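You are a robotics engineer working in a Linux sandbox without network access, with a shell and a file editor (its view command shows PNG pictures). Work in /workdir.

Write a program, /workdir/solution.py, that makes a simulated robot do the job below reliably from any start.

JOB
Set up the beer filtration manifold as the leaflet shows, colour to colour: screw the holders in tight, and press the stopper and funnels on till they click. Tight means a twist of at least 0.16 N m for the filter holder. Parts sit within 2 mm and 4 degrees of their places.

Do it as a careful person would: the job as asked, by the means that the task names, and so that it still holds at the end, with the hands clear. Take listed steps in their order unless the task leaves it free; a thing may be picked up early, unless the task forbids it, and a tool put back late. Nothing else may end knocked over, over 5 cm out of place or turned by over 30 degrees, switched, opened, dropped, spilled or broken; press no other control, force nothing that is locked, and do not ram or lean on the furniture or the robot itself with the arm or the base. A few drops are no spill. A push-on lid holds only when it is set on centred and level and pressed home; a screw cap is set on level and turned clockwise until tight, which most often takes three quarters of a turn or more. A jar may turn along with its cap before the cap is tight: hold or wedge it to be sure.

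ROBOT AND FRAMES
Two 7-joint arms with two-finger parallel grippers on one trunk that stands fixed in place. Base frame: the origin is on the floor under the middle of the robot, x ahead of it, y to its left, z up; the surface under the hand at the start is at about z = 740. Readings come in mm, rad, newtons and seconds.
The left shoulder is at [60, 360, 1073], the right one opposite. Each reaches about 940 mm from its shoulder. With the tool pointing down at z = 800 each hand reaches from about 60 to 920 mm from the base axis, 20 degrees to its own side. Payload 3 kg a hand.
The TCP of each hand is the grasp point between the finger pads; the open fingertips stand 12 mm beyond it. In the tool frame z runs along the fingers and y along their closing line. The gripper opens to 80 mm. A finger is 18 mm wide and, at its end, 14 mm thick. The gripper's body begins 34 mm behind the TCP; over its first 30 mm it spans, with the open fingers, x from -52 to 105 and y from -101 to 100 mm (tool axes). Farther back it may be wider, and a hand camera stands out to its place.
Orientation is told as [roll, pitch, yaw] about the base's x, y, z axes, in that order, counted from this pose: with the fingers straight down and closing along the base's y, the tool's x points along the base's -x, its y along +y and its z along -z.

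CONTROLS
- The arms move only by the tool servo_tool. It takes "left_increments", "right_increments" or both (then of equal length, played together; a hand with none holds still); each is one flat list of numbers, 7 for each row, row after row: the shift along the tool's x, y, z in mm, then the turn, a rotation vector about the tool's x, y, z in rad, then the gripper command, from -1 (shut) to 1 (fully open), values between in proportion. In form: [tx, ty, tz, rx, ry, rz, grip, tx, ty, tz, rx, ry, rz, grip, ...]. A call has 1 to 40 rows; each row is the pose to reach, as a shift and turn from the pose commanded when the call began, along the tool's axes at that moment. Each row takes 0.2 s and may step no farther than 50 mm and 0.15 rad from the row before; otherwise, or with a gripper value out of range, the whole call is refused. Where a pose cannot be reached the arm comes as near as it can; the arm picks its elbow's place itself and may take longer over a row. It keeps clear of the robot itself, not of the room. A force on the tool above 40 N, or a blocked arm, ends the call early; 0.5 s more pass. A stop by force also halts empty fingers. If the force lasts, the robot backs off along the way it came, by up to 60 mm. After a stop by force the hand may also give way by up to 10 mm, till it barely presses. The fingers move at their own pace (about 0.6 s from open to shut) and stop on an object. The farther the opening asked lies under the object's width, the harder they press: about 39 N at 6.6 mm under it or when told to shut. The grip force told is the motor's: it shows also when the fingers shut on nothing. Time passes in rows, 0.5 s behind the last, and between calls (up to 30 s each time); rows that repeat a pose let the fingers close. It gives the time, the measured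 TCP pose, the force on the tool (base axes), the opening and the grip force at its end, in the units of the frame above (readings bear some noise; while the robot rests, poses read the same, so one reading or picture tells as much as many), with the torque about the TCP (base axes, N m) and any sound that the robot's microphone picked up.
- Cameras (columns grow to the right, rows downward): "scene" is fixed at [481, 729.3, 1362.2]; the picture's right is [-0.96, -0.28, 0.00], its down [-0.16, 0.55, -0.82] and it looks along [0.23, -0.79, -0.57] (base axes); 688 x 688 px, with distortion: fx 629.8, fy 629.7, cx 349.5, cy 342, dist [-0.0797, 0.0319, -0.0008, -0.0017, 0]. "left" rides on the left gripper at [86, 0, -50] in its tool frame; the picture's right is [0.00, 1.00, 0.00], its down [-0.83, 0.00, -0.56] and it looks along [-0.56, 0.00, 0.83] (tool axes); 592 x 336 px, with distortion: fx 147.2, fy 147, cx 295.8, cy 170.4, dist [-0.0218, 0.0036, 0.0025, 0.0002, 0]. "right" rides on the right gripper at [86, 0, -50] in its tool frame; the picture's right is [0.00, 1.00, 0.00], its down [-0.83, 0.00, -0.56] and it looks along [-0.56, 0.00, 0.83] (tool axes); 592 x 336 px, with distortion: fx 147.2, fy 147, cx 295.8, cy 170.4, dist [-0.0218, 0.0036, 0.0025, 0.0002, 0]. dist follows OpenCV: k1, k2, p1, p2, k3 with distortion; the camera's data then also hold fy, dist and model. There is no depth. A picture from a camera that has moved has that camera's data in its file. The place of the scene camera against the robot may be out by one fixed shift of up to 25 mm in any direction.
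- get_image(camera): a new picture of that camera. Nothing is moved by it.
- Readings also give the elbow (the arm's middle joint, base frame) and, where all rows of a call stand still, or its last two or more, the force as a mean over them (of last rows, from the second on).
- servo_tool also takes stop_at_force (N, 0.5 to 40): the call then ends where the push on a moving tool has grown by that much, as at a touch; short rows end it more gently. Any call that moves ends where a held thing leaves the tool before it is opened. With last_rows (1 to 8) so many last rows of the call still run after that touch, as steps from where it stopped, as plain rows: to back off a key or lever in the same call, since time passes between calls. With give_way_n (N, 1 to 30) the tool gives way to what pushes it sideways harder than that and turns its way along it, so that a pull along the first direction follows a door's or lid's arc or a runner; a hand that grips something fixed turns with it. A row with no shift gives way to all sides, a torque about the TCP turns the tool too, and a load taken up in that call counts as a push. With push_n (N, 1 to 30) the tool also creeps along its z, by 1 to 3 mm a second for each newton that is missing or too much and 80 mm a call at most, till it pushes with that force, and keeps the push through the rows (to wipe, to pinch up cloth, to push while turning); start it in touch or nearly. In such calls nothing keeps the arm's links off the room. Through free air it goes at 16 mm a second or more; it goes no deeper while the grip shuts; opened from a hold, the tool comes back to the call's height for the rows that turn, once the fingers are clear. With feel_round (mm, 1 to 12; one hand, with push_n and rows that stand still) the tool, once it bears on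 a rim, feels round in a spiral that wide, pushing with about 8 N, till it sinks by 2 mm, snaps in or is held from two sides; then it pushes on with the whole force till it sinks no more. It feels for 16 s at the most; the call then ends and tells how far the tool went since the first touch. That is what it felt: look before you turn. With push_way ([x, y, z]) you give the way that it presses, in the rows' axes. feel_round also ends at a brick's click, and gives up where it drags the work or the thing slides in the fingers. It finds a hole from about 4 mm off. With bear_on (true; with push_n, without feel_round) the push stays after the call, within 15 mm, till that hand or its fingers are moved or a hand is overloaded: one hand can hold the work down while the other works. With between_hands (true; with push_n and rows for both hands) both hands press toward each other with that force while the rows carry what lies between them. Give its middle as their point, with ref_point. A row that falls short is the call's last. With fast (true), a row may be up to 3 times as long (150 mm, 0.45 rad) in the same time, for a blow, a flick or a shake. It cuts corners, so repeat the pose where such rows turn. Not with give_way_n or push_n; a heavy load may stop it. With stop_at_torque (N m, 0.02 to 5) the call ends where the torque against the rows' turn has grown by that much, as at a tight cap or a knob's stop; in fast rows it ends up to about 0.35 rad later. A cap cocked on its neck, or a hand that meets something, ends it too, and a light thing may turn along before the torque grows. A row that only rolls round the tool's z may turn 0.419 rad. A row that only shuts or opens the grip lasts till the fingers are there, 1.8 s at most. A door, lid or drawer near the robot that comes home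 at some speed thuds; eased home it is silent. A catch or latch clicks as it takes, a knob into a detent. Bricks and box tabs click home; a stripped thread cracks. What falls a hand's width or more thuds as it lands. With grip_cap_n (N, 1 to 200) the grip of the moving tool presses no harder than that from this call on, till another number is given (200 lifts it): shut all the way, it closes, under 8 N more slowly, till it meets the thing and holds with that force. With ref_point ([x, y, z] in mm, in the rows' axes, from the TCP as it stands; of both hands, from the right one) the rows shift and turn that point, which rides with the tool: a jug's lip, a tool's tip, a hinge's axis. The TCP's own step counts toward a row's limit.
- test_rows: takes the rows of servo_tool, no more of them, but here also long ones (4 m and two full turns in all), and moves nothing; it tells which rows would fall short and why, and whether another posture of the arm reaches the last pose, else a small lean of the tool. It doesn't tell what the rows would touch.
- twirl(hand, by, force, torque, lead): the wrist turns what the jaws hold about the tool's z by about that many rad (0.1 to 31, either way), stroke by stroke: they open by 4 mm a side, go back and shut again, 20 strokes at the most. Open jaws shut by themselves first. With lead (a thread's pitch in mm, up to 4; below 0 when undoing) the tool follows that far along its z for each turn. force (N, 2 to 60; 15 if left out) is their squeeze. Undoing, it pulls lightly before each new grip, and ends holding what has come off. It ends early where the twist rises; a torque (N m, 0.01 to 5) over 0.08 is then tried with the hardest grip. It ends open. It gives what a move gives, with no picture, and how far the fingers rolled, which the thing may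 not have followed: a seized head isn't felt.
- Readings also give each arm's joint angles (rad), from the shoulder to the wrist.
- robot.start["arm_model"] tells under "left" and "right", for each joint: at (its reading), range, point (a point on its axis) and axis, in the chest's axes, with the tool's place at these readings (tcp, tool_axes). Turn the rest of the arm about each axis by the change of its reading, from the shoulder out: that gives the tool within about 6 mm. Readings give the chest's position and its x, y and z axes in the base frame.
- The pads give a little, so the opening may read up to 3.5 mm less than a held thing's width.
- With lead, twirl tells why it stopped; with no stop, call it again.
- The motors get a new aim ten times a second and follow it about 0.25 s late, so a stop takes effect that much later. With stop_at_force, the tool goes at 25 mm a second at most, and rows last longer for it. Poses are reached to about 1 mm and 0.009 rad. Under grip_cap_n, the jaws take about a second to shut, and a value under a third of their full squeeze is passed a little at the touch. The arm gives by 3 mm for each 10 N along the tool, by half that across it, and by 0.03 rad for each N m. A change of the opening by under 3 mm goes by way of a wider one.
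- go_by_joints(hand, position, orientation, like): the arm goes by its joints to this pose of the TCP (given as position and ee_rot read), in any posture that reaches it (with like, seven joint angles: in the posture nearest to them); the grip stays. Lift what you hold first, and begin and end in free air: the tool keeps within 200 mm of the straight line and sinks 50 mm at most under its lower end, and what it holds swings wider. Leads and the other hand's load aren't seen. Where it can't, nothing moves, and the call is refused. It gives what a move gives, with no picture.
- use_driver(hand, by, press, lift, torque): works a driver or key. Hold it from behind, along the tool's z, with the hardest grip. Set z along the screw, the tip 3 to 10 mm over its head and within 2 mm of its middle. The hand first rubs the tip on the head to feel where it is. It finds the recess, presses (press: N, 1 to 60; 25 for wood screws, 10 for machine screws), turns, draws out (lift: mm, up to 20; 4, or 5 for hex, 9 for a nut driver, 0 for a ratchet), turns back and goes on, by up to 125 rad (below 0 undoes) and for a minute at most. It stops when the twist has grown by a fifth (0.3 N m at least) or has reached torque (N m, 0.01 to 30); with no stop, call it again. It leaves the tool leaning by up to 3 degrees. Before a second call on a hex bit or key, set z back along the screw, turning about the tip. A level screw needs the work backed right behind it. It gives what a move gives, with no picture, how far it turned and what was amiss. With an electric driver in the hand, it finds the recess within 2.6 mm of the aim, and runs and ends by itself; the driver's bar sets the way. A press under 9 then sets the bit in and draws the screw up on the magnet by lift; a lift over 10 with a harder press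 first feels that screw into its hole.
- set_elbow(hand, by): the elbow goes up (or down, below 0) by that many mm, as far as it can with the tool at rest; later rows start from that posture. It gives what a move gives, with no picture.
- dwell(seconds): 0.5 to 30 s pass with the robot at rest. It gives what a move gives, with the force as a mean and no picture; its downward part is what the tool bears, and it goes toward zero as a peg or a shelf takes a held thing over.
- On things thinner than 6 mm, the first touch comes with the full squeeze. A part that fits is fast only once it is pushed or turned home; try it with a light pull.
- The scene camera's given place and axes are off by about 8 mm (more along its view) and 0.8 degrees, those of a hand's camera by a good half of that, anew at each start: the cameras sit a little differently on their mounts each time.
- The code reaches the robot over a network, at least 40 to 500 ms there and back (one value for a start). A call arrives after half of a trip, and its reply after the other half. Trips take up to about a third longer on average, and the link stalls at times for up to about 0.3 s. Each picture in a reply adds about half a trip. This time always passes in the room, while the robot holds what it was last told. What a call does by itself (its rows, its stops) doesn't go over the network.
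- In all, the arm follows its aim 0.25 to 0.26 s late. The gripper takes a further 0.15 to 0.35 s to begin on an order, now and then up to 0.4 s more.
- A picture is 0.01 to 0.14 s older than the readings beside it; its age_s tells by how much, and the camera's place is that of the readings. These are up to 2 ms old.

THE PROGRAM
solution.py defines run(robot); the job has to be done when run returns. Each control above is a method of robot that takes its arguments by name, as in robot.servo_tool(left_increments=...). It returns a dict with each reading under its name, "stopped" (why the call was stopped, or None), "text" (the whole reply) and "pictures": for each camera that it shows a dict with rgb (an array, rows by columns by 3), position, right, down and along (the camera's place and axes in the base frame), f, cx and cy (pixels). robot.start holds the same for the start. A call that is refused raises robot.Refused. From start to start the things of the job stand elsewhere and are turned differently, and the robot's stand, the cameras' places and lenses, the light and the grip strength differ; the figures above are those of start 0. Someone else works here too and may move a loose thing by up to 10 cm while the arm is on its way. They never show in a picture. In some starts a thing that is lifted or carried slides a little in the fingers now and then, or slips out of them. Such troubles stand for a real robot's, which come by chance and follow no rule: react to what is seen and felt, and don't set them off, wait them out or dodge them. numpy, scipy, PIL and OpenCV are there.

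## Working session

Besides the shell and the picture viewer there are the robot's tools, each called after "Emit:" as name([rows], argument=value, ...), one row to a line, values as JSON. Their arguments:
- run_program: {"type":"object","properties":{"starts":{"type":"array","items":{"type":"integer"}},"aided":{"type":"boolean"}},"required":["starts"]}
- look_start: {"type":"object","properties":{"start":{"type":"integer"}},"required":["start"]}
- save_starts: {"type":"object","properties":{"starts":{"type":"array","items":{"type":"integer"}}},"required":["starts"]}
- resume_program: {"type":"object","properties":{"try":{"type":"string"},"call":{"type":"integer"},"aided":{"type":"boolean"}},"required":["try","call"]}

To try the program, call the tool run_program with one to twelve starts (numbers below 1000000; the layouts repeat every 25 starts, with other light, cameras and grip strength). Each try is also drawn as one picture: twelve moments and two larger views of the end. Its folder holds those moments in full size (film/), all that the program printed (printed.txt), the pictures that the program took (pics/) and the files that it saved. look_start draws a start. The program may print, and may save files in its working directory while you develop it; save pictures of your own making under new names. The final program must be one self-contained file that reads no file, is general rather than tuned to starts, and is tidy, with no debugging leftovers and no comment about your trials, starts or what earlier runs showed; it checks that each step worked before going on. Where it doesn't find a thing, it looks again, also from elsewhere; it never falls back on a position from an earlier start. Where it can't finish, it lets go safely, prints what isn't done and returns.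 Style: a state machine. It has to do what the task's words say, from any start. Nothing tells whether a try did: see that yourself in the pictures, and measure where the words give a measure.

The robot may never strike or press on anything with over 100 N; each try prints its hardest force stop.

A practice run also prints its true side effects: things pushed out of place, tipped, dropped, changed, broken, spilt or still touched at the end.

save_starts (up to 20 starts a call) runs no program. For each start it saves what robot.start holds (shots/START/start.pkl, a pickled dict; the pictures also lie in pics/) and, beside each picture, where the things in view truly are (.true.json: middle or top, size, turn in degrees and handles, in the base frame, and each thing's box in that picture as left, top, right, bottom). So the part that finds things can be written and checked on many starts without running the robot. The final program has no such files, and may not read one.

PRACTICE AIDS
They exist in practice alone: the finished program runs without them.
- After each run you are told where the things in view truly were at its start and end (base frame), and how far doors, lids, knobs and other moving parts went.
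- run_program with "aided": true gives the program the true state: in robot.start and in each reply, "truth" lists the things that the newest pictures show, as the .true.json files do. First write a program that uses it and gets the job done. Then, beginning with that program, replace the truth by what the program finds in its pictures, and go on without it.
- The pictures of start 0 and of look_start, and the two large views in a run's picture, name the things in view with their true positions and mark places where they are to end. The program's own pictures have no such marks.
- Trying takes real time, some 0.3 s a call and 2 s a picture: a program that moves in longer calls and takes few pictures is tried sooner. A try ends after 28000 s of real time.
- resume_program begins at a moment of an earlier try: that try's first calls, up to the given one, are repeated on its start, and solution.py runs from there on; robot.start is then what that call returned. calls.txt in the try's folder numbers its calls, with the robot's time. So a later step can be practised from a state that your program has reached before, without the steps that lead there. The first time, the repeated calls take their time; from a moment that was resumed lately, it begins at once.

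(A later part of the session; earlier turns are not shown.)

```bash
cd /workdir; cat src/d_job.py
```

```text
# ---------------------------------------------------------------------------- the job

class Stuck(Exception):
    """The job can't be taken any further."""


class Job:
    """The state machine. Each state is a method that does its part and gives the next state."""

    MOST_DETOURS = 12  # for one step

    def __init__(self, robot):
        self.robot = robot
        self.arms = [Arm(robot, "left"), Arm(robot, "right")]
        self.bench = Bench()
        self.steps = list(STEPS)
        self.pictures = []
        self.arm = self.plan = None
        self.port = None  # where the plan leads; None: to a spot on the bench
        self.grip = None  # the held part's top in the tool frame
        self.banned = []  # (side, yaw) of grips that went wrong
        self.detours = 0

    def run(self):
        state = self.survey
        while state:
            try:
                state = state() if self.detours <= self.MOST_DETOURS else self.give_up()
            except (Trouble, self.robot.Refused) as trouble:
                print(f"{state.__name__}: {trouble}")
                self.detours += 1
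                state = self.recover
            except Stuck as reason:
                print(reason)
                state = self.give_up

    # ---- helpers

    @property
    def part(self):
        return self.plan.part

    @property
    def fitted(self):
        """The part that has been set in for the present step, or None."""
        return next((part for part in self.bench.parts if (part.kind, part.port) == self.steps[0]), None)

    def holds(self):
        return -4 < self.arm.width - self.part.kind.width < 2

    def hand(self):
        """The outline of the working hand with what it holds, in the tool frame, with room for that to slide."""
        if self.grip is None:
            return hand_outline(self.arm.opening)
        kind = self.part.kind
        rim = kind.radius * spokes(np.linspace(0, 2 * np.pi, 12, endpoint=False))
        ends = np.vstack([rim, rim - (kind.height + 8) * UP])
        return np.vstack([hand_outline(kind.width), self.grip + ends @ tool_axes(0, self.plan.tilt)])

    def use(self, arm):
        """Makes this arm the working one, once the other is out of its way."""
        if self.arm not in (None, arm):
            self.travel(self.arm.park)
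        self.arm = arm

    def use_near(self, spot):
        """Changes to the arm on the spot's side, unless the working one gets there with ease."""
        if self.arm.sign * spot[1] < -150 or np.linalg.norm(spot[:2] - self.arm.shoulder[:2]) > 720:
            self.use(self.arms[int(spot[1] < 0)])

    def travel(self, goal):
        """Takes the working hand to goal over the things on the bench, and feels its way down among them."""
        arm = self.arm
        for pose in plan_way(arm, goal, self.hand(), self.bench.posts()):
            arm.move(pose, 15 if arm.position[2] < SAFE_Z or self.grip is not None else 40)
        arm.move(goal.at_least(SAFE_Z + 15), 40 if self.grip is None else 15)
        if arm.position[2] > goal.position[2] + 3 and arm.feel(goal.position[2], 5, 6):
            raise Trouble("the hand was stopped on its way down")

    def look_from(self, pose):
        """A picture from this pose, or from as near it as is clear and within reach."""
        arm, posts = self.arm, self.bench.posts()
        arm.set_fingers(80)
        poses = (arm.within_reach(pose.shifted(lift * UP)) for lift in range(0, 200, 10))
        self.travel(next((pose for pose in poses if gaps(arm.outline(pose, self.hand()), posts).min() > 10), arm.park))
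        return arm.look()

    def overview(self, spot, yaw, height):
        """A picture with the camera this high over the bench and a little short of the spot."""
        camera = np.r_[spot[:2], BENCH + height + 6 * self.detours] - 40 * spokes(yaw)
        return self.look_from(holding(CAMERA, camera, yaw, 0.0))

    def come_over(self, part, opening, tips_z):
        """Brings upright fingers, opened that wide, over a part in its port, their tips at that height."""
        posts = self.bench.posts(without=[part])
        for arm in sorted(self.arms, key=lambda arm: arm is not self.arm):
            grip = best_grip(arm, part, part.top, UP, 0.0, posts)
            if grip:
                self.use(arm)
                arm.set_fingers(opening)
                pose = grip[1]._replace(position=np.r_[part.top[:2], tips_z + 12])
                self.travel(pose)
                arm.align(pose)
                return
        raise Stuck(f"no hand gets over the {part.port} port")

    def twirl(self, holder, by):
        """Takes hold of a holder in its port and turns it on its thread; tells whether it came tight."""
        top = holder.top[2] + THREAD
        self.come_over(holder, HOLDER.width + FINGER_ROOM, top + 12)
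        arm = self.arm
        if arm.feel(top - HOLDER.depth + 12, 2, 5):
            raise Trouble(f"the fingers met something round the {holder}")
        options = {"torque": TIGHT, "lead": 3} if by > 0 else {"torque": 2 * TIGHT, "lead": -3}
        arm.reply = self.robot.twirl(hand=arm.side, by=by, force=20, **options)
        arm.opening, tight = arm.width, "torque asked for" in (arm.reply["stopped"] or "")
        self.let_go(holder)
        return tight

    def let_go(self, part):
        self.arm.set_fingers(part.kind.width + FINGER_ROOM)
        self.grip = None
        self.arm.move(self.arm.pose.shifted((part.depth + 15) * UP), 8)

    # ---- getting to know the bench

    def survey(self):
        """Looks over the bench from the robot's side until it has found the manifold."""
        for arm in self.arms:
            arm.move(arm.park)
        for views in [(420, 430), (430, 130)], [(560, 200)], [(400, 20)], [(620, 60)]:
            for arm in self.arms:
                for x, y in views:
                    arm.move(arm.park._replace(position=np.array([x, y * arm.sign, 1000.0])))
                    self.pictures.append(arm.look())
                arm.move(arm.park)
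            if self.bench.find_ports(self.pictures):
                self.bench.find_leaflet(self.pictures)
                return self.calibrate
        raise Stuck("the manifold wasn't found")

    def calibrate(self):
        """Shows each hand's camera the ports from several sides, which tells its mount and their places."""
        views = [(0, 0, 250), (40, 1.4, 200), (45, 0.3, 185), (-45, -0.2, 185), (-20, -1.4, 200), (0, -2.6, 210)]
        for arm in self.arms:
            self.use(arm)
            self.pictures.append(self.overview(self.bench.middle + [-20, 330 * arm.sign], 0.0, 260))
            close = [self.overview(self.bench.middle + [0, y * arm.sign], yaw * arm.sign, height) for y, yaw, height in views]
            self.pictures += close
            if not self.bench.calibrate(close):
                raise Trouble(f"the {arm.side} camera's pictures of the ports don't agree")
        self.bench.take_stock(self.pictures)
        self.bench.find_leaflet(self.pictures)
        self.pictures = []
        return self.choose

    def search(self):
        """Looks afresh for the parts whose place isn't known: round where one was last seen, then all over."""
        missing = [part for part in self.bench.parts if part.top is None]
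        near = next((part.last_seen[:2] for part in missing if part.last_seen is not None), self.bench.middle)
        spots = self.bench.middle + lattice((-170, 60), (-420, -210, 0, 210, 420))
        views = [(near, 0.8), (near, -0.8)] + [(spot, 0.0) for spot in sorted(spots, key=lambda spot: np.linalg.norm(spot - near))]
        fresh = []
        for spot, turn in views:
            self.use_near(spot)
            fresh.append(self.overview(spot, heading(spot - self.arm.shoulder[:2]) + turn, 220))
            if len(fresh) > 1:
                missing = self.bench.take_stock(fresh)
            if not missing:
                return self.choose
        for part in missing:
            part.doubt()
        if self.bench.take_stock(fresh):
            for part in self.bench.loose:
                part.lose()
        missing = self.bench.take_stock(fresh)
        if missing:
            raise Stuck("not found: " + ", ".join(map(str, missing)))
        return self.choose

    def inspect(self):
        """Looks from three sides at a part that may have fallen, to tell how it lies."""
        part = next(part for part in self.bench.loose if part.axis is None)
        kind, top, posts = part.kind, part.top, self.bench.beside(part)
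        self.use_near(top)
        self.arm.set_fingers(80)
        ahead = heading(top - self.arm.shoulder) + 0.4 * self.detours % 1
        views = [plan_view(self.arm, kind, top, ahead + turn * self.arm.sign, self.bench.posts(), 80) for turn in (0.9, -0.9, -2.7)]
        agreement, top, axis = make_out([self.look_from(view) for view in views], part, posts) if all(views) else (0, top, UP)
        self.seen = agreement, top, axis
        if agreement < 0.4:
            part.ruled_out.append(part.top)
        if agreement < (0.4 if part.strikes(part.top) > 1 else 0.22):
            part.top = None
            raise Trouble(f"the {part} can't be made out")
        part.top, part.axis = top, axis
        return self.choose

    # ---- planning

    def choose(self):
        """Plans the next step, or else a move that makes room for it."""
        bench = self.bench
        if not self.steps:
            return self.finish
        if any(part.top is None for part in bench.parts):
            return self.search
        if any(part.axis is None for part in bench.parts):
            return self.inspect
        if any(part.toppled for part in bench.parts):
            return self.choose_turn
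        if self.fitted:
            return self.screw if self.fitted.kind is HOLDER else self.check
        kind, self.port = self.steps[0]
        goal = bench.over(self.port, BENCH + kind.home)
        parts = [part for part in bench.loose if part.suits(kind, self.port)]
        self.plan = cheapest(plan_transfer(self.arms, part, goal, bench.posts([part]), self.banned) for part in parts)
        for part in self.shut_in() if self.plan else self.in_the_way(parts, goal):
            aside = self.plan_aside(part)
            if aside:
                self.plan, self.port = aside, None
                self.detours += 1
                break
        if self.plan:
            return self.aim
        return self.choose_drag(parts)

    def choose_turn(self):
        """Plans a move that brings a toppled part nearer to standing upright on the bench."""
        part = next(part for part in self.bench.parts if part.toppled)
        posts, arms = self.bench.posts([part]), sorted(self.arms, key=lambda arm: abs(part.top[1] - arm.shoulder[1]))
        for (axis, tilts), arm in product(part.turns, arms):
            plans = [plan_transfer([arm], part, spot, posts, self.banned, axis, [tilt])
                     for spot, tilt in product(self.bench.free_spots(part, axis)[::2], tilts)]
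            for plan in sorted(filter(None, plans), key=lambda plan: plan.cost):
                self.use(arm)
                if arm.manages(plan.pick, plan.place):
                    self.plan, self.port = plan, None
                    self.detours += 1
                    return self.pick
        return self.choose_drag([part])

    def choose_drag(self, parts):
        """Plans to drag one of these parts, which the fingers can't get round, into the open."""
        if self.banned:
            self.banned = []
            return self.choose
        for part in (part for part in parts if part.crest[2] < PORT_TOP + 15):
            for shift in self.bench.ways_out(part)[:12]:
                plan = plan_drag(self.arms, part, shift, self.bench.posts([part]))
                if plan:
                    self.plan, self.port = plan, None
                    self.detours += 1
                    return self.drag
        raise Stuck(f"there is no way to take hold of the {parts[0]}")

    def shut_in(self):
        """The loose parts that would be hard to get at once the planned one is in its place."""
        goal = self.plan.goal
        posts = np.vstack([self.bench.posts(without=self.bench.loose), np.r_[goal[:2], self.part.kind.radius, goal[2]]])
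        for part in self.bench.loose:
            if part is not self.part and np.linalg.norm((part.top - goal)[:2]) < 130:
                ports = [port for kind, port in self.steps[1:] if part.suits(kind, port)]
                plan = plan_transfer(self.arms, part, self.bench.over(ports[-1], BENCH + part.kind.home), posts)
                if not plan or plan.cost > 22:
                    yield part

    def in_the_way(self, parts, goal):
        """For each of these parts, the loose one that keeps the hand from it; failing that, the part itself."""
        for part in parts:
            plan = plan_transfer(self.arms, part, goal, self.bench.posts(without=self.bench.loose), self.banned)
            if plan:
                hand = plan.arm.outline(plan.pick, hand_outline(part.kind.width + FINGER_ROOM))
                others = [other for other in self.bench.loose if other is not part]
                yield from sorted(others, key=lambda other: gaps(hand, other.post[None]).min())[:1]
        yield from parts

    def plan_aside(self, part):
        plans = (plan_transfer(self.arms, part, spot, self.bench.posts([part]), self.banned) for spot in self.bench.free_spots(part))
        return next(filter(None, plans), None)

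    # ---- one part's way to its place

    def aim(self):
        """Has a close look at the part and at what is round it, and settles the grip."""
        part, bench = self.part, self.bench
        self.use(self.plan.arm)
        self.arm.set_fingers(80)
        pic = self.look_from(plan_view(self.arm, part.kind, part.top, self.plan.pick.yaw, bench.posts()) or self.plan.pick)
        top, share = pic.fit(part.kind.edges, part.top, 14, bench.beside(part), part.axis)
        self.seen = share, top
        if share < 0.27:
            part.ruled_out.append(part.top)
            part.lose()
            raise Trouble(f"the {part} isn't where it was")
        bench.settle(part, top)
        bench.update(pic, but=part)
        plan = plan_transfer([self.arm], part, self.plan.goal, bench.posts([part]), self.banned)
        if plan is None or any(other.top is None for other in bench.parts):
            self.detours += 1
            return self.choose
        self.plan = plan
        return self.pick

    def pick(self):
        """Checks the part's place once more from right over it, and takes hold of it."""
        arm, part, kind, pose = self.arm, self.part, self.part.kind, self.plan.pick
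        self.banned.append((arm.side, pose.yaw))
        arm.set_fingers(kind.width + FINGER_ROOM)
        self.travel(pose.shifted((part.depth + 18) * UP))
        pic, others = arm.look(), self.bench.beside(part)
        top, share = pic.fit(kind.edges, part.top, 8, others, part.axis)
        self.seen = share, top
        in_view = not part.toppled and pic.likeness(kind.looks, part.colour, part.top[None], pic.veil(others))[1][0] > 0.7
        if in_view and share < 0.2:
            self.banned.pop()
            part.lose()
            raise Trouble(f"the {part} has gone")
        if in_view and share > 0.3 and np.linalg.norm(top - part.top) > 3.5:
            self.banned.pop()
            part.doubt()
            raise Trouble(f"the {part} doesn't stand as it seemed to")
        arm.align(pose)
        if arm.feel(pose.position[2], 2, 5) and arm.position[2] - pose.position[2] > 0.4 * part.depth:
            raise Trouble(f"the fingers met something round the {part}")
        arm.align(pose)
        arm.set_fingers(0, grip_cap_n=kind.squeeze)
        if not self.holds():
            part.doubt()
            raise Trouble(f"the fingers missed the {part}")
        self.banned.pop()
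        self.grip = (part.top - arm.position) @ tool_axes(*arm.angles) * [1, 0, 1]
        part.lose()
        return self.lift

    def lift(self):
        """Draws the part gently off its stand, stepping away from the manifold if it catches."""
        arm, bench = self.arm, self.bench
        away = np.r_[bench.back * np.sign(bench.back @ (arm.position[:2] - bench.middle)), 0]
        for _ in range(4):
            if not arm.feel(self.plan.pick.position[2] + 30, 4, 10):
                return self.carry
            if not self.holds() or arm.position[2] > PORT_TOP:
                break
            arm.move(arm.pose.shifted(4 * away), 2)
        raise Trouble(f"the {self.part} didn't come up")

    def carry(self):
        """Brings the part to just over its place."""
        _, yaw, tilt = self.plan.place
        self.travel(holding(self.grip, self.plan.goal + (self.part.kind.entry + 14) * UP, yaw, tilt))
        if not self.holds():
            raise Trouble(f"the {self.part} has slipped out")
        return self.insert if self.port else self.set_down

    def set_down(self):
        """Stands the part on the bench."""
        part, (_, yaw, tilt) = self.part, self.plan.place
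        self.arm.press(holding(self.grip, self.plan.goal, yaw, tilt).position[2], 4)
        self.let_go(part)
        part.top, part.axis = self.plan.goal, self.plan.axis
        if part.fallen or part.kind in ON_STANDS:
            part.doubt()
        return self.choose

    def drag(self):
        """Draws the part over the bench with the fingertips, bearing down anew for each short stroke."""
        arm, part, start, end = self.plan.arm, self.part, self.plan.pick, self.plan.place
        self.use(arm)
        arm.set_fingers(0)
        self.travel(start.shifted(20 * UP))
        strokes = round(start.apart(end)[0] / 15)
        for stroke in range(strokes):
            arm.align(start.toward(end, stroke / strokes))
            if arm.feel(start.position[2] - 12, 1.5, 3):
                arm.creep(-1.8 * UP, 2, 20)
                arm.creep((end.position - start.position) / strokes, 3, 15)
            arm.move(arm.pose.at_least(start.position[2] + 20), 8)
        part.top = self.plan.goal
        part.doubt()
        part.lose()
        return self.choose

    def insert(self):
        """Sets the part into its seat and presses it down."""
        arm, part, kind, (_, yaw, tilt) = self.arm, self.part, self.part.kind, self.plan.place
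        seat = holding(self.grip, self.plan.goal + THREAD * (kind is HOLDER) * UP, yaw, tilt)
        arm.align(seat)
        if not arm.feel(seat.position[2] + kind.entry + 4, 2, 4):
            arm.align(seat)
        clicked = arm.press(seat.position[2], kind.press)
        high = arm.position[2] - seat.position[2] > 2.5
        if self.holds() and not clicked and (kind in CLICKING or kind is HOLDER and high):
            arm.feel_round(kind.press)
        part.top, part.axis, part.port = self.plan.goal, UP, self.port
        self.let_go(part)
        return self.choose

    def screw(self):
        """Turns the holder clockwise until it is tight."""
        return self.check if any(self.twirl(self.fitted, 15) for _ in range(2)) else self.unscrew

    def unscrew(self):
        """Backs out a holder that hasn't gone down its thread, to set it in afresh."""
        holder = self.fitted
        self.twirl(holder, -14)
        holder.doubt()
        raise Trouble(f"the {holder} didn't screw home")

    def check(self):
        """Presses on the part with the fingertips, which beds it down and tells whether it sits at its height."""
        part = self.fitted
        kind, top = part.kind, part.top[2]
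        self.come_over(part, kind.pat, top + 16)
        self.arm.press(top + 12, kind.press)
        error = self.arm.position[2] - 12 - top
        self.seen = error
        self.arm.move(self.arm.pose.at_least(top + 32), 8)
        if -2.5 < error < 1.4:
            self.steps.pop(0)
            self.banned, self.detours = [], 0
            return self.choose
        if error > 0 and kind is HOLDER:
            return self.unscrew
        if error < 0:
            part.lose()
        part.doubt()
        raise Trouble(f"the {part} sits {error:+.1f} mm off its height")

    # ---- troubles and the end

    def recover(self):
        """Gets the hand clear and notes what is no longer sure, to try the step again."""
        arm, bench = self.arm, self.bench
        if arm is None:
            return self.survey
        stopped = arm.reply["stopped"]
        self.detours += 3 * ("passed its limit" in (stopped or ""))
        arm.rest()
        if self.grip is not None and self.holds():
            arm.feel(arm.position[2] + 20, 4, 15)
            return self.carry if self.detours < 2 else self.put_back
        if stopped and not self.pictures:
            for part in bench.loose:
                twin = self.grip is not None and part.kind is self.part.kind
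                if part.top is not None and not twin and np.linalg.norm((part.top - arm.position)[:2]) < 150:
                    part.lose()
        if self.grip is not None:
            self.note_drop()
        arm.set_fingers(min(80, arm.width + 8))
        arm.move(arm.pose.shifted(20 * UP).at_least(SAFE_Z + 15), 10)
        return self.calibrate if self.pictures else self.choose

    def note_drop(self):
        """The part has left the fingers: it may be in its seat or on the bench, and may have upset what lies loose in a port."""
        part, spot, self.grip = self.part, self.arm.position, None
        part.doubt()
        part.last_seen = spot
        if self.port and np.linalg.norm((spot - self.plan.goal)[:2]) < 20:
            part.top, part.axis, part.port = self.plan.goal, UP, self.port
        uppermost = {port: kind for kind, port in STEPS if (kind, port) not in self.steps}
        self.steps[:0] = [(kind, port) for port, kind in uppermost.items()
                          if kind in LAID_ON and np.linalg.norm((self.bench.over(port, 0) - spot)[:2]) < 110 and not part.port]

    def put_back(self):
        """Returns the part to where it was taken from, so that another way can be planned."""
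        pick, part = self.plan.pick, self.part
        with suppress(Trouble):
            self.travel(pick.shifted(20 * UP))
            self.arm.align(pick)
        self.arm.feel(min(pick.position[2], self.arm.position[2]) - 3, 2, 4)
        part.top = self.arm.position + self.arm.pose.axes @ self.grip
        self.let_go(part)
        part.doubt()
        self.banned.append((self.arm.side, self.plan.place.yaw))
        return self.choose

    def give_up(self):
        """Puts back what the hand holds, takes the hand away and tells what isn't done."""
        with suppress(Trouble, self.robot.Refused):
            if self.grip is not None and self.holds():
                self.put_back()
            self.grip = None
            if self.arm and self.bench.middle is not None:
                self.travel(self.arm.park)
        print("Not done: " + ", ".join(f"{kind.name} at the {port} port" for kind, port in self.steps))

    def finish(self):
        """Takes the hand away."""
        self.travel(self.arm.park)
        print("The manifold is set up.")


def run(robot):
    Job(robot).run()
```

```bash
cd /workdir; cat dev/build.sh dev/tail.py dev/p_drop.py dev/p_cur.py dev/sum.sh dev/ed.py dev/rd.py dev/g1.py dev/g3.py; ls runs | tail -30; ls
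```

```text
#!/bin/bash
# usage: build.sh [final] [extra patch file]
cd /workdir
{ cat src/a_model.py; echo; cat src/b_sight.py; echo; echo; cat src/c_move.py; echo; echo; cat src/d_job.py; } > solution.py
if [ "$1" != final ]; then
  echo "STATES_FOR_LOG='survey calibrate search choose aim pick lift carry inspect insert screw check recover give_up finish set_down unscrew choose_turn put_back drag'.split()" >> solution.py
  cat dev/tail.py >> solution.py
  [ -n "$2" ] && cat "$2" >> solution.py
fi
python -c "import ast;ast.parse(open('solution.py').read())" && wc -l solution.py


# ======== development tail (not part of the final program) ========
import pickle, time, traceback
np.set_printoptions(precision=1, suppress=True, linewidth=200)
_NM = {'filter holder': 'holder', 'filter funnel': 'funnel', 'funnel lid': 'lid', 'rubber stopper': 'stopper', 'sintered disc': 'disc', 'gasket ring': 'gasket'}
_G = {'truth': [], 'job': None, 'state': '', 'data': [], 'n': 0, 'log': None, 't': 0}
def _log(*a):
    print(*a, file=_G['log'], flush=True)
class _Proxy:
    def __init__(self, robot):
        self._r = robot; self.start = robot.start; self.Refused = robot.Refused
    def __getattr__(self, name):
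        f = getattr(self._r, name)
        def g(**k):
            r = f(**k); _G['n'] += 1
            if 'truth' in r: _G['truth'] = r['truth']
            _G['t'] = r.get('time_s', _G['t'])
            side = k.get('hand') or ('left' if 'left_increments' in k else 'right' if 'right_increments' in k else None)
            if name == 'test_rows': _log('   test', r['text'][:150], repr(r.get(side + ' hand would fall short'))[:40])
            elif side:
                opts = {a: b for a, b in k.items() if 'increments' not in a and a != 'hand'}
                heard = [l for l in r['text'].split('\n') if 'heard' in l or 'rolled' in l or 'reach' in l or 'felt' in l]
                rows = k.get(side + '_increments', [0] * 7)
                _log(f"      #{_G['n']} t{_G['t']:.0f} {name[:5]} {side[0]} n{len(rows)//7} {opts or ''} p{np.array(r[side+'_position'])} r{np.round(r[side+'_ee_rot'],3).tolist()} F{np.array(r[side+'_force'])} w{r[side+'_grip_width']:.1f} {(r['stopped'] or '').split(';')[0].replace('the force on the tool changed by as much as was asked', 'FORCE')[:110]} {heard or ''} {np.round(r[side+'_joint angles'],1).tolist() if len(rows)>70 else ''}")
                if 'feel_round' in k: _log('   FEEL', [l for l in r['text'].split('\n') if not l.startswith(('left', 'right', 'chest', 'time', 'truth'))][:4])
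                job = _G['job']
                if job.grip is not None and _G['truth']:
                    R = tool_axes(*np.array(r[side + '_ee_rot'])[::-1]); top = np.array(r[side + '_position']) + R @ job.grip; t = _true(job.part.kind, top)
                    if t:
                        d = (np.r_[t['centre'][:2], t['foot_top_z'][1]] - top) @ R
                        if not job.part.toppled and (np.linalg.norm(d) > 3.2 or t['tilt'] > 4): _log(f"   SLID {job.part} {d} tilt {t['tilt']} tooltilt {r[side + '_ee_rot'][1]:.2f}")
            return r
        return g
def _true(kind, near):
    c = [t for t in _G['truth'] if _NM.get(t['name']) == kind.name]
    if not c: return None
    t = min(c, key=lambda t: np.linalg.norm(np.array(t['centre'])[:2] - near[:2]))
    return t
def _desc(t, ref):
    if t is None: return 'no truth'
    return f"true-d {np.array(t['centre'])[:2] - ref[:2]} top-d {t['foot_top_z'][1] - ref[2]:.1f} tilt {t.get('tilt')}"
_look0 = Arm.look
def _look(self):
    pic = _look0(self); job = _G['job']
    _G['data'].append(dict(state=_G['state'], side=self.side, shot=pic.shot, tcp=pic.tcp, tool=pic.tool, width=pic.width, truth=_G['truth'], n=_G['n'],
                           shift=self.mount.shift, turn=self.mount.turn, kind=job.plan and job.part.kind.name, colour=job.plan and job.part.colour, grip=job.grip, goal=job.plan and job.plan.goal, flags=[(p.fallen, p.axis, p.stand, p.last_seen) for p in job.bench.parts],
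                           middle=job.bench.middle, bearing=job.bench.bearing, tops=[(p.kind.name, p.colour, p.top, p.port) for p in job.bench.parts]))
    _log(f"      #{_G['n']} picture {len(_G['data'])-1}")
    if job.grip is not None:
        top = pic.tcp + pic.tool @ job.grip; t = _true(job.part.kind, top)
        if t:
            d = (np.r_[t['centre'][:2], t['foot_top_z'][1]] - top) @ pic.tool
            _log(f"   held {job.part}: slid(tool) {d} tilt {t.get('tilt')}")
    return pic
Arm.look = _look
def _wrap(name):
    f = getattr(Job, name)
    def g(self):
        _G['state'] = name; t0 = time.process_time()
        _log(f"[{name}] t{_G['t']:.0f} #{_G['n']} {self.part if self.plan else ''} {self.port or ''} {self.arm.side if self.arm else ''}")
        self.seen = None; who = next((p for p in self.bench.loose if p.axis is None), None) if name == 'inspect' else self.fitted if name == 'check' else self.plan and self.part; _top0 = who and who.top
        try:
            nxt = f(self)
        except Exception as e:
            _log(f"   !! {type(e).__name__} {e}"); raise
        finally:
            if self.seen is not None and name == 'check': _log(f"   pat {who} {self.seen:.1f} {_desc(_true(who.kind, _top0), _top0)}")
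            elif self.seen is not None:
                t = _true(who.kind, self.seen[1])
                _log(f"   seen {who} {self.seen[0]:.2f} at {self.seen[1]} {np.round(self.seen[2:], 2).tolist() or ''} {_desc(t, self.seen[1])} {t and t['centre']} cd {t and self.seen[1] - (self.seen[2] if len(self.seen) > 2 else UP) * who.kind.height / 2 - t['centre']}")
        if name in ('choose', 'aim', 'choose_turn') and self.plan and nxt.__name__ in ('aim', 'pick', 'drag'): _log(f"   plan {self.part} {self.plan.arm.side} c{self.plan.cost:.1f} pick {self.plan.pick.position} y{self.plan.pick.yaw:.2f} t{self.plan.pick.tilt:.2f} place {self.plan.place.position} y{self.plan.place.yaw:.2f} t{self.plan.place.tilt:.2f}")
        if name in ('calibrate', 'search'): _log('   middle', np.round(self.bench.middle, 2).tolist(), round(float(self.bench.bearing - np.pi / 2) * 95, 2), [(str(p), p.top) for p in self.bench.parts if not p.port])
        if time.process_time() - t0 > 2: _log(f"   cpu {time.process_time() - t0:.1f}")
        return nxt
    g.__name__ = name
    setattr(Job, name, g)
for _n in STATES_FOR_LOG:
    if hasattr(Job, _n): _wrap(_n)
def run(robot):
    _G['log'] = open('log.txt', 'w')
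    job = _G['job'] = Job(_Proxy(robot))
    try:
        job.run()
    except Exception:
        traceback.print_exc(); _log(traceback.format_exc())
    finally:
        pickle.dump(_G['data'], open('data.pkl', 'wb'))
# dev patch: drop parts on purpose after the lift, with a random side step
_rng = np.random.default_rng(int(time.time() * 1000) % 100000)
_lift0 = Job.lift; _dropped = []
def _lift(self):
    nxt = _lift0(self)
    key = (self.steps[0][0].name, self.steps[0][1])
    if self.port and self.part.kind.name in DROP and _dropped.count(key) < DROP[self.part.kind.name]:
        _dropped.append(key); a = self.arm; along = max(0, _rng.uniform(*ALONG))
        if along:
            _, yaw, tilt = self.plan.place
            way = plan_way(a, holding(self.grip, self.plan.goal + (self.part.kind.entry + 14) * UP, yaw, tilt), self.hand(), self.bench.posts())
            a.move(way[0], 15); a.move(way[0].toward(way[1], along), 15)
        else:
            a.move(a.pose.shifted(np.r_[_rng.uniform(-1, 1, 2) * SIDE, _rng.uniform(*DZ)]), 15)
        a.set_fingers(self.part.kind.width + 8); a.set_fingers(0); a.reply['stopped'] = 'drop'; a.rest(); a.reply['stopped'] = 'drop'
        t = _true(self.part.kind, a.position)
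        _log('   DROPPED', self.part, '%.2f' % along, a.position, t and (t['centre'], t['tilt'])); raise Trouble('dropped on purpose')
    return nxt
_lift.__name__ = 'lift'; Job.lift = _lift
# dev patch: drop parts on purpose after the lift, with a random side step
_rng = np.random.default_rng(int(time.time() * 1000) % 100000)
_lift0 = Job.lift; _dropped = []
def _lift(self):
    nxt = _lift0(self)
    key = (self.steps[0][0].name, self.steps[0][1])
    if self.port and self.part.kind.name in DROP and _dropped.count(key) < DROP[self.part.kind.name]:
        _dropped.append(key); a = self.arm; along = max(0, _rng.uniform(*ALONG))
        if along:
            _, yaw, tilt = self.plan.place
            way = plan_way(a, holding(self.grip, self.plan.goal + (self.part.kind.entry + 14) * UP, yaw, tilt), self.hand(), self.bench.posts())
            a.move(way[0], 15); a.move(way[0].toward(way[1], along), 15)
        else:
            a.move(a.pose.shifted(np.r_[_rng.uniform(-1, 1, 2) * SIDE, _rng.uniform(*DZ)]), 15)
        a.set_fingers(self.part.kind.width + 8); a.set_fingers(0); a.reply['stopped'] = 'drop'; a.rest(); a.reply['stopped'] = 'drop'
        t = _true(self.part.kind, a.position)
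        _log('   DROPPED', self.part, '%.2f' % along, a.position, t and (t['centre'], t['tilt'])); raise Trouble('dropped on purpose')
    return nxt
_lift.__name__ = 'lift'; Job.lift = _lift
DROP = {'disc': 1, 'gasket': 1}; SIDE = 10; DZ = (30, 80); ALONG = (0.25, 0.7)
_choose0 = Job.choose
def _choose(self):
    return None if self.steps[0][0] is FUNNEL else _choose0(self)
_choose.__name__ = 'choose'; Job.choose = _choose
#!/bin/bash
# short summary of the troubles in a run
for f in /workdir/runs/$1_start*/log.txt; do echo "== $f"; awk '
/^\[inspect\]/{insp=1} /^\[(aim|pick|choose|check)\]/{insp=0} /^\[(choose_turn|drag)\]/{turn=1} /^\[choose\]/{turn=0}
/DROPPED|!!|Traceback|Error|FEEL/{print} insp&&/seen/{print} turn&&/plan/{print} /^\[(finish|give_up|put_back|unscrew|drag)/{print} /   test/&&!/every row/{n++} END{print "failed tests", n}' $f | grep -v "on purpose" | cut -c1-${2:-190}; done
def sub(f,a,b):
    s=open(f).read(); assert s.count(a)==1,(f,a,s.count(a)); open(f,'w').write(s.replace(a,b))
A,B,C,D=('/workdir/src/'+n for n in('a_model.py','b_sight.py','c_move.py','d_job.py'))
import pickle,glob,sys,numpy as np,cv2
src=''.join(open('/workdir/src/'+f).read() for f in('a_model.py','b_sight.py','c_move.py'))
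exec(compile(src,'src','exec'))
from mont import mont
np.set_printoptions(precision=2,suppress=True,linewidth=200)
NM={'filter holder':'holder','filter funnel':'funnel','funnel lid':'lid','rubber stopper':'stopper','sintered disc':'disc','gasket ring':'gasket'}
KINDS={k.name:k for k in(HOLDER,STOPPER,DISC,GASKET,FUNNEL,LID)}
class Mt: pass
def loadrun(run):
    D=pickle.load(open(f'/workdir/runs/{run}/data.pkl','rb'))
    last={}
    for e in D: last[e['side']]=e
    for i,e in enumerate(D):
        m=Mt(); m.shift,m.turn=last[e['side']]['shift'],last[e['side']]['turn']
        e['P']=Picture(e['shot'],m,e['tcp'],e['tool'],e['width']); e['run']=run; e['i']=i
    return D
def tops(e,name):
    return [np.r_[t['centre'][:2],t['foot_top_z'][1]] for t in e['truth'] if NM.get(t['name'])==name]
def crop(e,top,half=40,size=240,label=None):
    P=e['P']; c=P.project(top[None])[0]; r=half*P.shot['f']/np.linalg.norm(P.origin-top)*1.1
    A=np.array([[size/2/r,0,size/2-c[0]*size/2/r],[0,size/2/r,size/2-c[1]*size/2/r]])
    im=cv2.warpAffine(P.shot['rgb'][...,::-1].copy(),A,(size,size),flags=cv2.INTER_CUBIC)
    cv2.putText(im,label or f"{e['run'][9:]}/{e['i']} {e['state']}",(3,12),0,0.42,(0,255,255),1)
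    return im,A
def benchof(e):
    B=Bench(); B.middle,B.bearing=e['middle'],e['bearing']
    for p,(k,c,top,port),(fallen,axis,stand,last) in zip(B.parts,e['tops'],e['flags']):
        p.top,p.port,p.fallen,p.axis,p.stand,p.last_seen=top,port,fallen,axis,stand,last
    return B
from rd import *
D=loadrun(sys.argv[1]); c=np.array(eval(sys.argv[2])); n=int(sys.argv[3])
ims=[crop(e,c,70,200)[0] for e in D[-n:]]
mont(ims,'a.png',6,1)
from rd import *
D=loadrun('027_start23'); S=[e for e in D if e['state'] in('search','inspect') and e['n']>190]
print([(e['i'],e['state']) for e in S])
mont([crop(e,np.array([590,-270,750.]),55,230)[0] for e in S],'a.png',5,1)
B=benchof(D[-1]); p=[p for p in B.parts if p.axis is None][0]; p.top=None
others=B.things(); area=(*B.AREA[:2],B.middle[1]-580,B.middle[1]+580)
for P in ([e['P'] for e in S[:2]],[e['P'] for e in S[-2:]]):
    print([(round(s,2),t) for s,t in locate(P,DISC.looks,None,754,area,others,4)])
    print([(round(s,2),t) for s,t in locate(P,DISC.looks,None,750,area,others,4)])
print([t for t in D[-1]['truth'] if 'disc' in t['name']])
022_start4
022_start5
023_start3
023_start4
023_start5
024_start3
024_start4
024_start5
025_start1
025_start10
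025_start11
025_start12
025_start15
025_start16
025_start21
025_start9
026_start13
026_start2
026_start23
026_start24
027_start13
027_start23
027_start7
027_start8
028_start5
029_start5
030_start13
030_start23
030_start7
030_start8
dev
pics
runs
shots
solution.py
src
start0
```

```bash
cd /workdir; grep -v "^      #" runs/030_start13/log.txt | awk '/DROPPED/{f=1} f' | cut -c1-230 | head -70
```

```text
   DROPPED disc 0.43 [ 606.3 -227.5  884.2] ([586.0, -222.0, 744.0], 0)
[recover] t556 #215 disc blue right
[choose] t560 #218 disc blue right
[search] t560 #218 disc blue right
   middle [659.95, -109.99] 0.08 [('disc', array([ 596., -314.,  754.])), ('disc', array([ 592. , -302. ,  760.5])), ('gasket', array([ 524., -286.,  758.])), ('gasket', array([ 496.5, -366.7,  758. ])), ('blue funnel', array([724
[choose] t571 #225 disc blue right
[inspect] t571 #225 disc blue right
   seen disc 0.24 at [ 589.7 -310.3  759.4] [[0.07, -0.05, 1.0]] true-d [0.3 0.3] top-d 0.6 tilt 0 [590.0, -310.0, 757.0] cd [-0.5 -0.2 -1.3]
   cpu 4.4
[choose] t587 #234 disc blue right
   plan disc right c10.9 pick [ 592.  -302.   767.3] y1.26 t0.00 place [659.9 -15.  851.4] y0.31 t0.00
[aim] t587 #234 disc blue right
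   !! Trouble the disc isn't where it was
   seen disc 0.11 at [ 598.9 -312.4  760.5]  true-d [-8.9  2.4] top-d -0.5 tilt 0 [590.0, -310.0, 757.0] cd [ 8.9 -2.4 -0.2]
[recover] t597 #237 disc blue right
[choose] t600 #239 disc blue right
[search] t600 #239 disc blue right
   middle [659.95, -109.99] 0.08 [('disc', array([ 589.7, -310.3,  759.4])), ('disc', array([ 584. , -226. ,  760.5])), ('gasket', array([ 524., -286.,  758.])), ('gasket', array([ 496.5, -366.7,  758. ])), ('blue funnel', array([
[choose] t608 #245 disc blue right
   plan disc right c2.9 pick [ 590.2 -310.3  766.2] y0.01 t0.07 place [659.9 -15.  851.4] y0.31 t0.00
[aim] t608 #245 disc blue right
   seen disc 0.51 at [ 590.3 -309.9  759.4]  true-d [-0.3 -0.1] top-d 0.6 tilt 0 [590.0, -310.0, 757.0] cd [ 0.3  0.1 -1.3]
   plan disc right c2.9 pick [ 590.8 -309.9  766.2] y0.01 t0.07 place [659.9 -15.  851.4] y0.31 t0.00
[pick] t612 #248 disc blue right
   seen disc 0.41 at [ 590.7 -310.   759.4]  true-d [-0.7 -0. ] top-d 1.6 tilt 0 [590.0, -310.0, 757.0] cd [ 0.7  0.  -1.4]
[lift] t631 #259 disc blue right
[carry] t634 #260 disc blue right
[insert] t644 #263 disc blue right
[choose] t654 #270 disc blue right
[check] t654 #270 disc blue right
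   pat disc 0.3 true-d [ 0.1 -0. ] top-d 0.4 tilt 0
[choose] t666 #273 disc blue right
   plan disc right c3.2 pick [ 584.  -226.   767.3] y-0.47 t0.00 place [ 660.  -205.   851.4] y0.16 t0.00
[aim] t666 #273 disc red right
   seen disc 0.28 at [ 580.4 -222.9  760.5]  true-d [5.6 0.9] top-d -13.5 tilt 0 [586.0, -222.0, 744.0] cd [-5.6 -0.9 12.8]
   plan disc right c2.8 pick [ 580.4 -222.9  767.3] y-0.31 t0.00 place [ 660.  -205.   851.4] y0.16 t0.00
[pick] t674 #279 disc red right
   !! Trouble the fingers missed the disc
   seen disc 0.28 at [ 576.7 -220.6  760.5]  true-d [ 9.3 -1.4] top-d -13.5 tilt 0 [586.0, -222.0, 744.0] cd [-9.3  1.4 12.8]
[recover] t692 #288 disc red right
[choose] t698 #291 disc red right
[inspect] t698 #291 disc red right
   seen disc 0.71 at [ 585.8 -221.6  747.8] [[-0.07, 0.07, 1.0]] true-d [ 0.2 -0.4] top-d -0.8 tilt 0 [586.0, -222.0, 744.0] cd [0.  0.2 0. ]
   cpu 3.5
[choose] t714 #303 disc red right
   plan disc right c18.0 pick [ 585.7 -221.6  755.4] y0.00 t-0.17 place [ 660.5 -204.9  852.2] y0.16 t-0.10
[aim] t714 #303 disc red right
   seen disc 0.73 at [ 586.  -221.4  747.8]  true-d [-0.  -0.6] top-d -0.8 tilt 0 [586.0, -222.0, 744.0] cd [0.  0.6 0. ]
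   plan disc right c17.2 pick [ 586.  -221.4  755.4] y0.00 t-0.17 place [ 660.5 -204.9  852.2] y0.16 t-0.10
[pick] t730 #310 disc red right
   seen disc 0.53 at [ 587.  -221.7  747.9]  true-d [-1.  -0.3] top-d 0.1 tilt 0 [586.0, -222.0, 744.0] cd [1.  0.3 0.1]
[lift] t751 #323 disc red right
   SLID disc [ 47.8 -10.  125. ] tilt 0 tooltilt -0.14
   SLID disc [ 47.8 -10.  125. ] tilt 0 tooltilt -0.14
   DROPPED disc 0.56 [ 626.2 -213.1  884.6] ([596.0, -226.0, 744.0], 0)
[recover] t764 #329 disc red right
[choose] t768 #332 disc red right
[search] t768 #332 disc red right
   middle [659.95, -109.99] 0.08 [('disc', array([ 600., -226.,  754.])), ('gasket', array([ 524., -286.,  758.])), ('gasket', array([ 496.5, -366.7,  758. ])), ('blue funnel', array([724.,  50., 818.])), ('red funnel', array([494
[choose] t780 #339 disc red right
[inspect] t780 #339 disc red right
   seen disc 0.73 at [ 596.5 -225.5  747.3] [[0.0, 0.0, 1.0]] true-d [-0.5 -0.5] top-d -0.3 tilt 0 [596.0, -226.0, 744.0] cd [ 0.5  0.5 -0.4]
   cpu 3.4
[choose] t794 #350 disc red right
   cpu 9.2
[choose] t794 #350  red right
   plan disc right c14.4 pick [ 597.7 -225.1  761.5] y0.31 t-0.30 place [ 548.2 -175.6  761.5] y0.31 t-0.30
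   cpu 10.9
[drag] t794 #350 disc  right
[choose] t874 #378 disc  right
```

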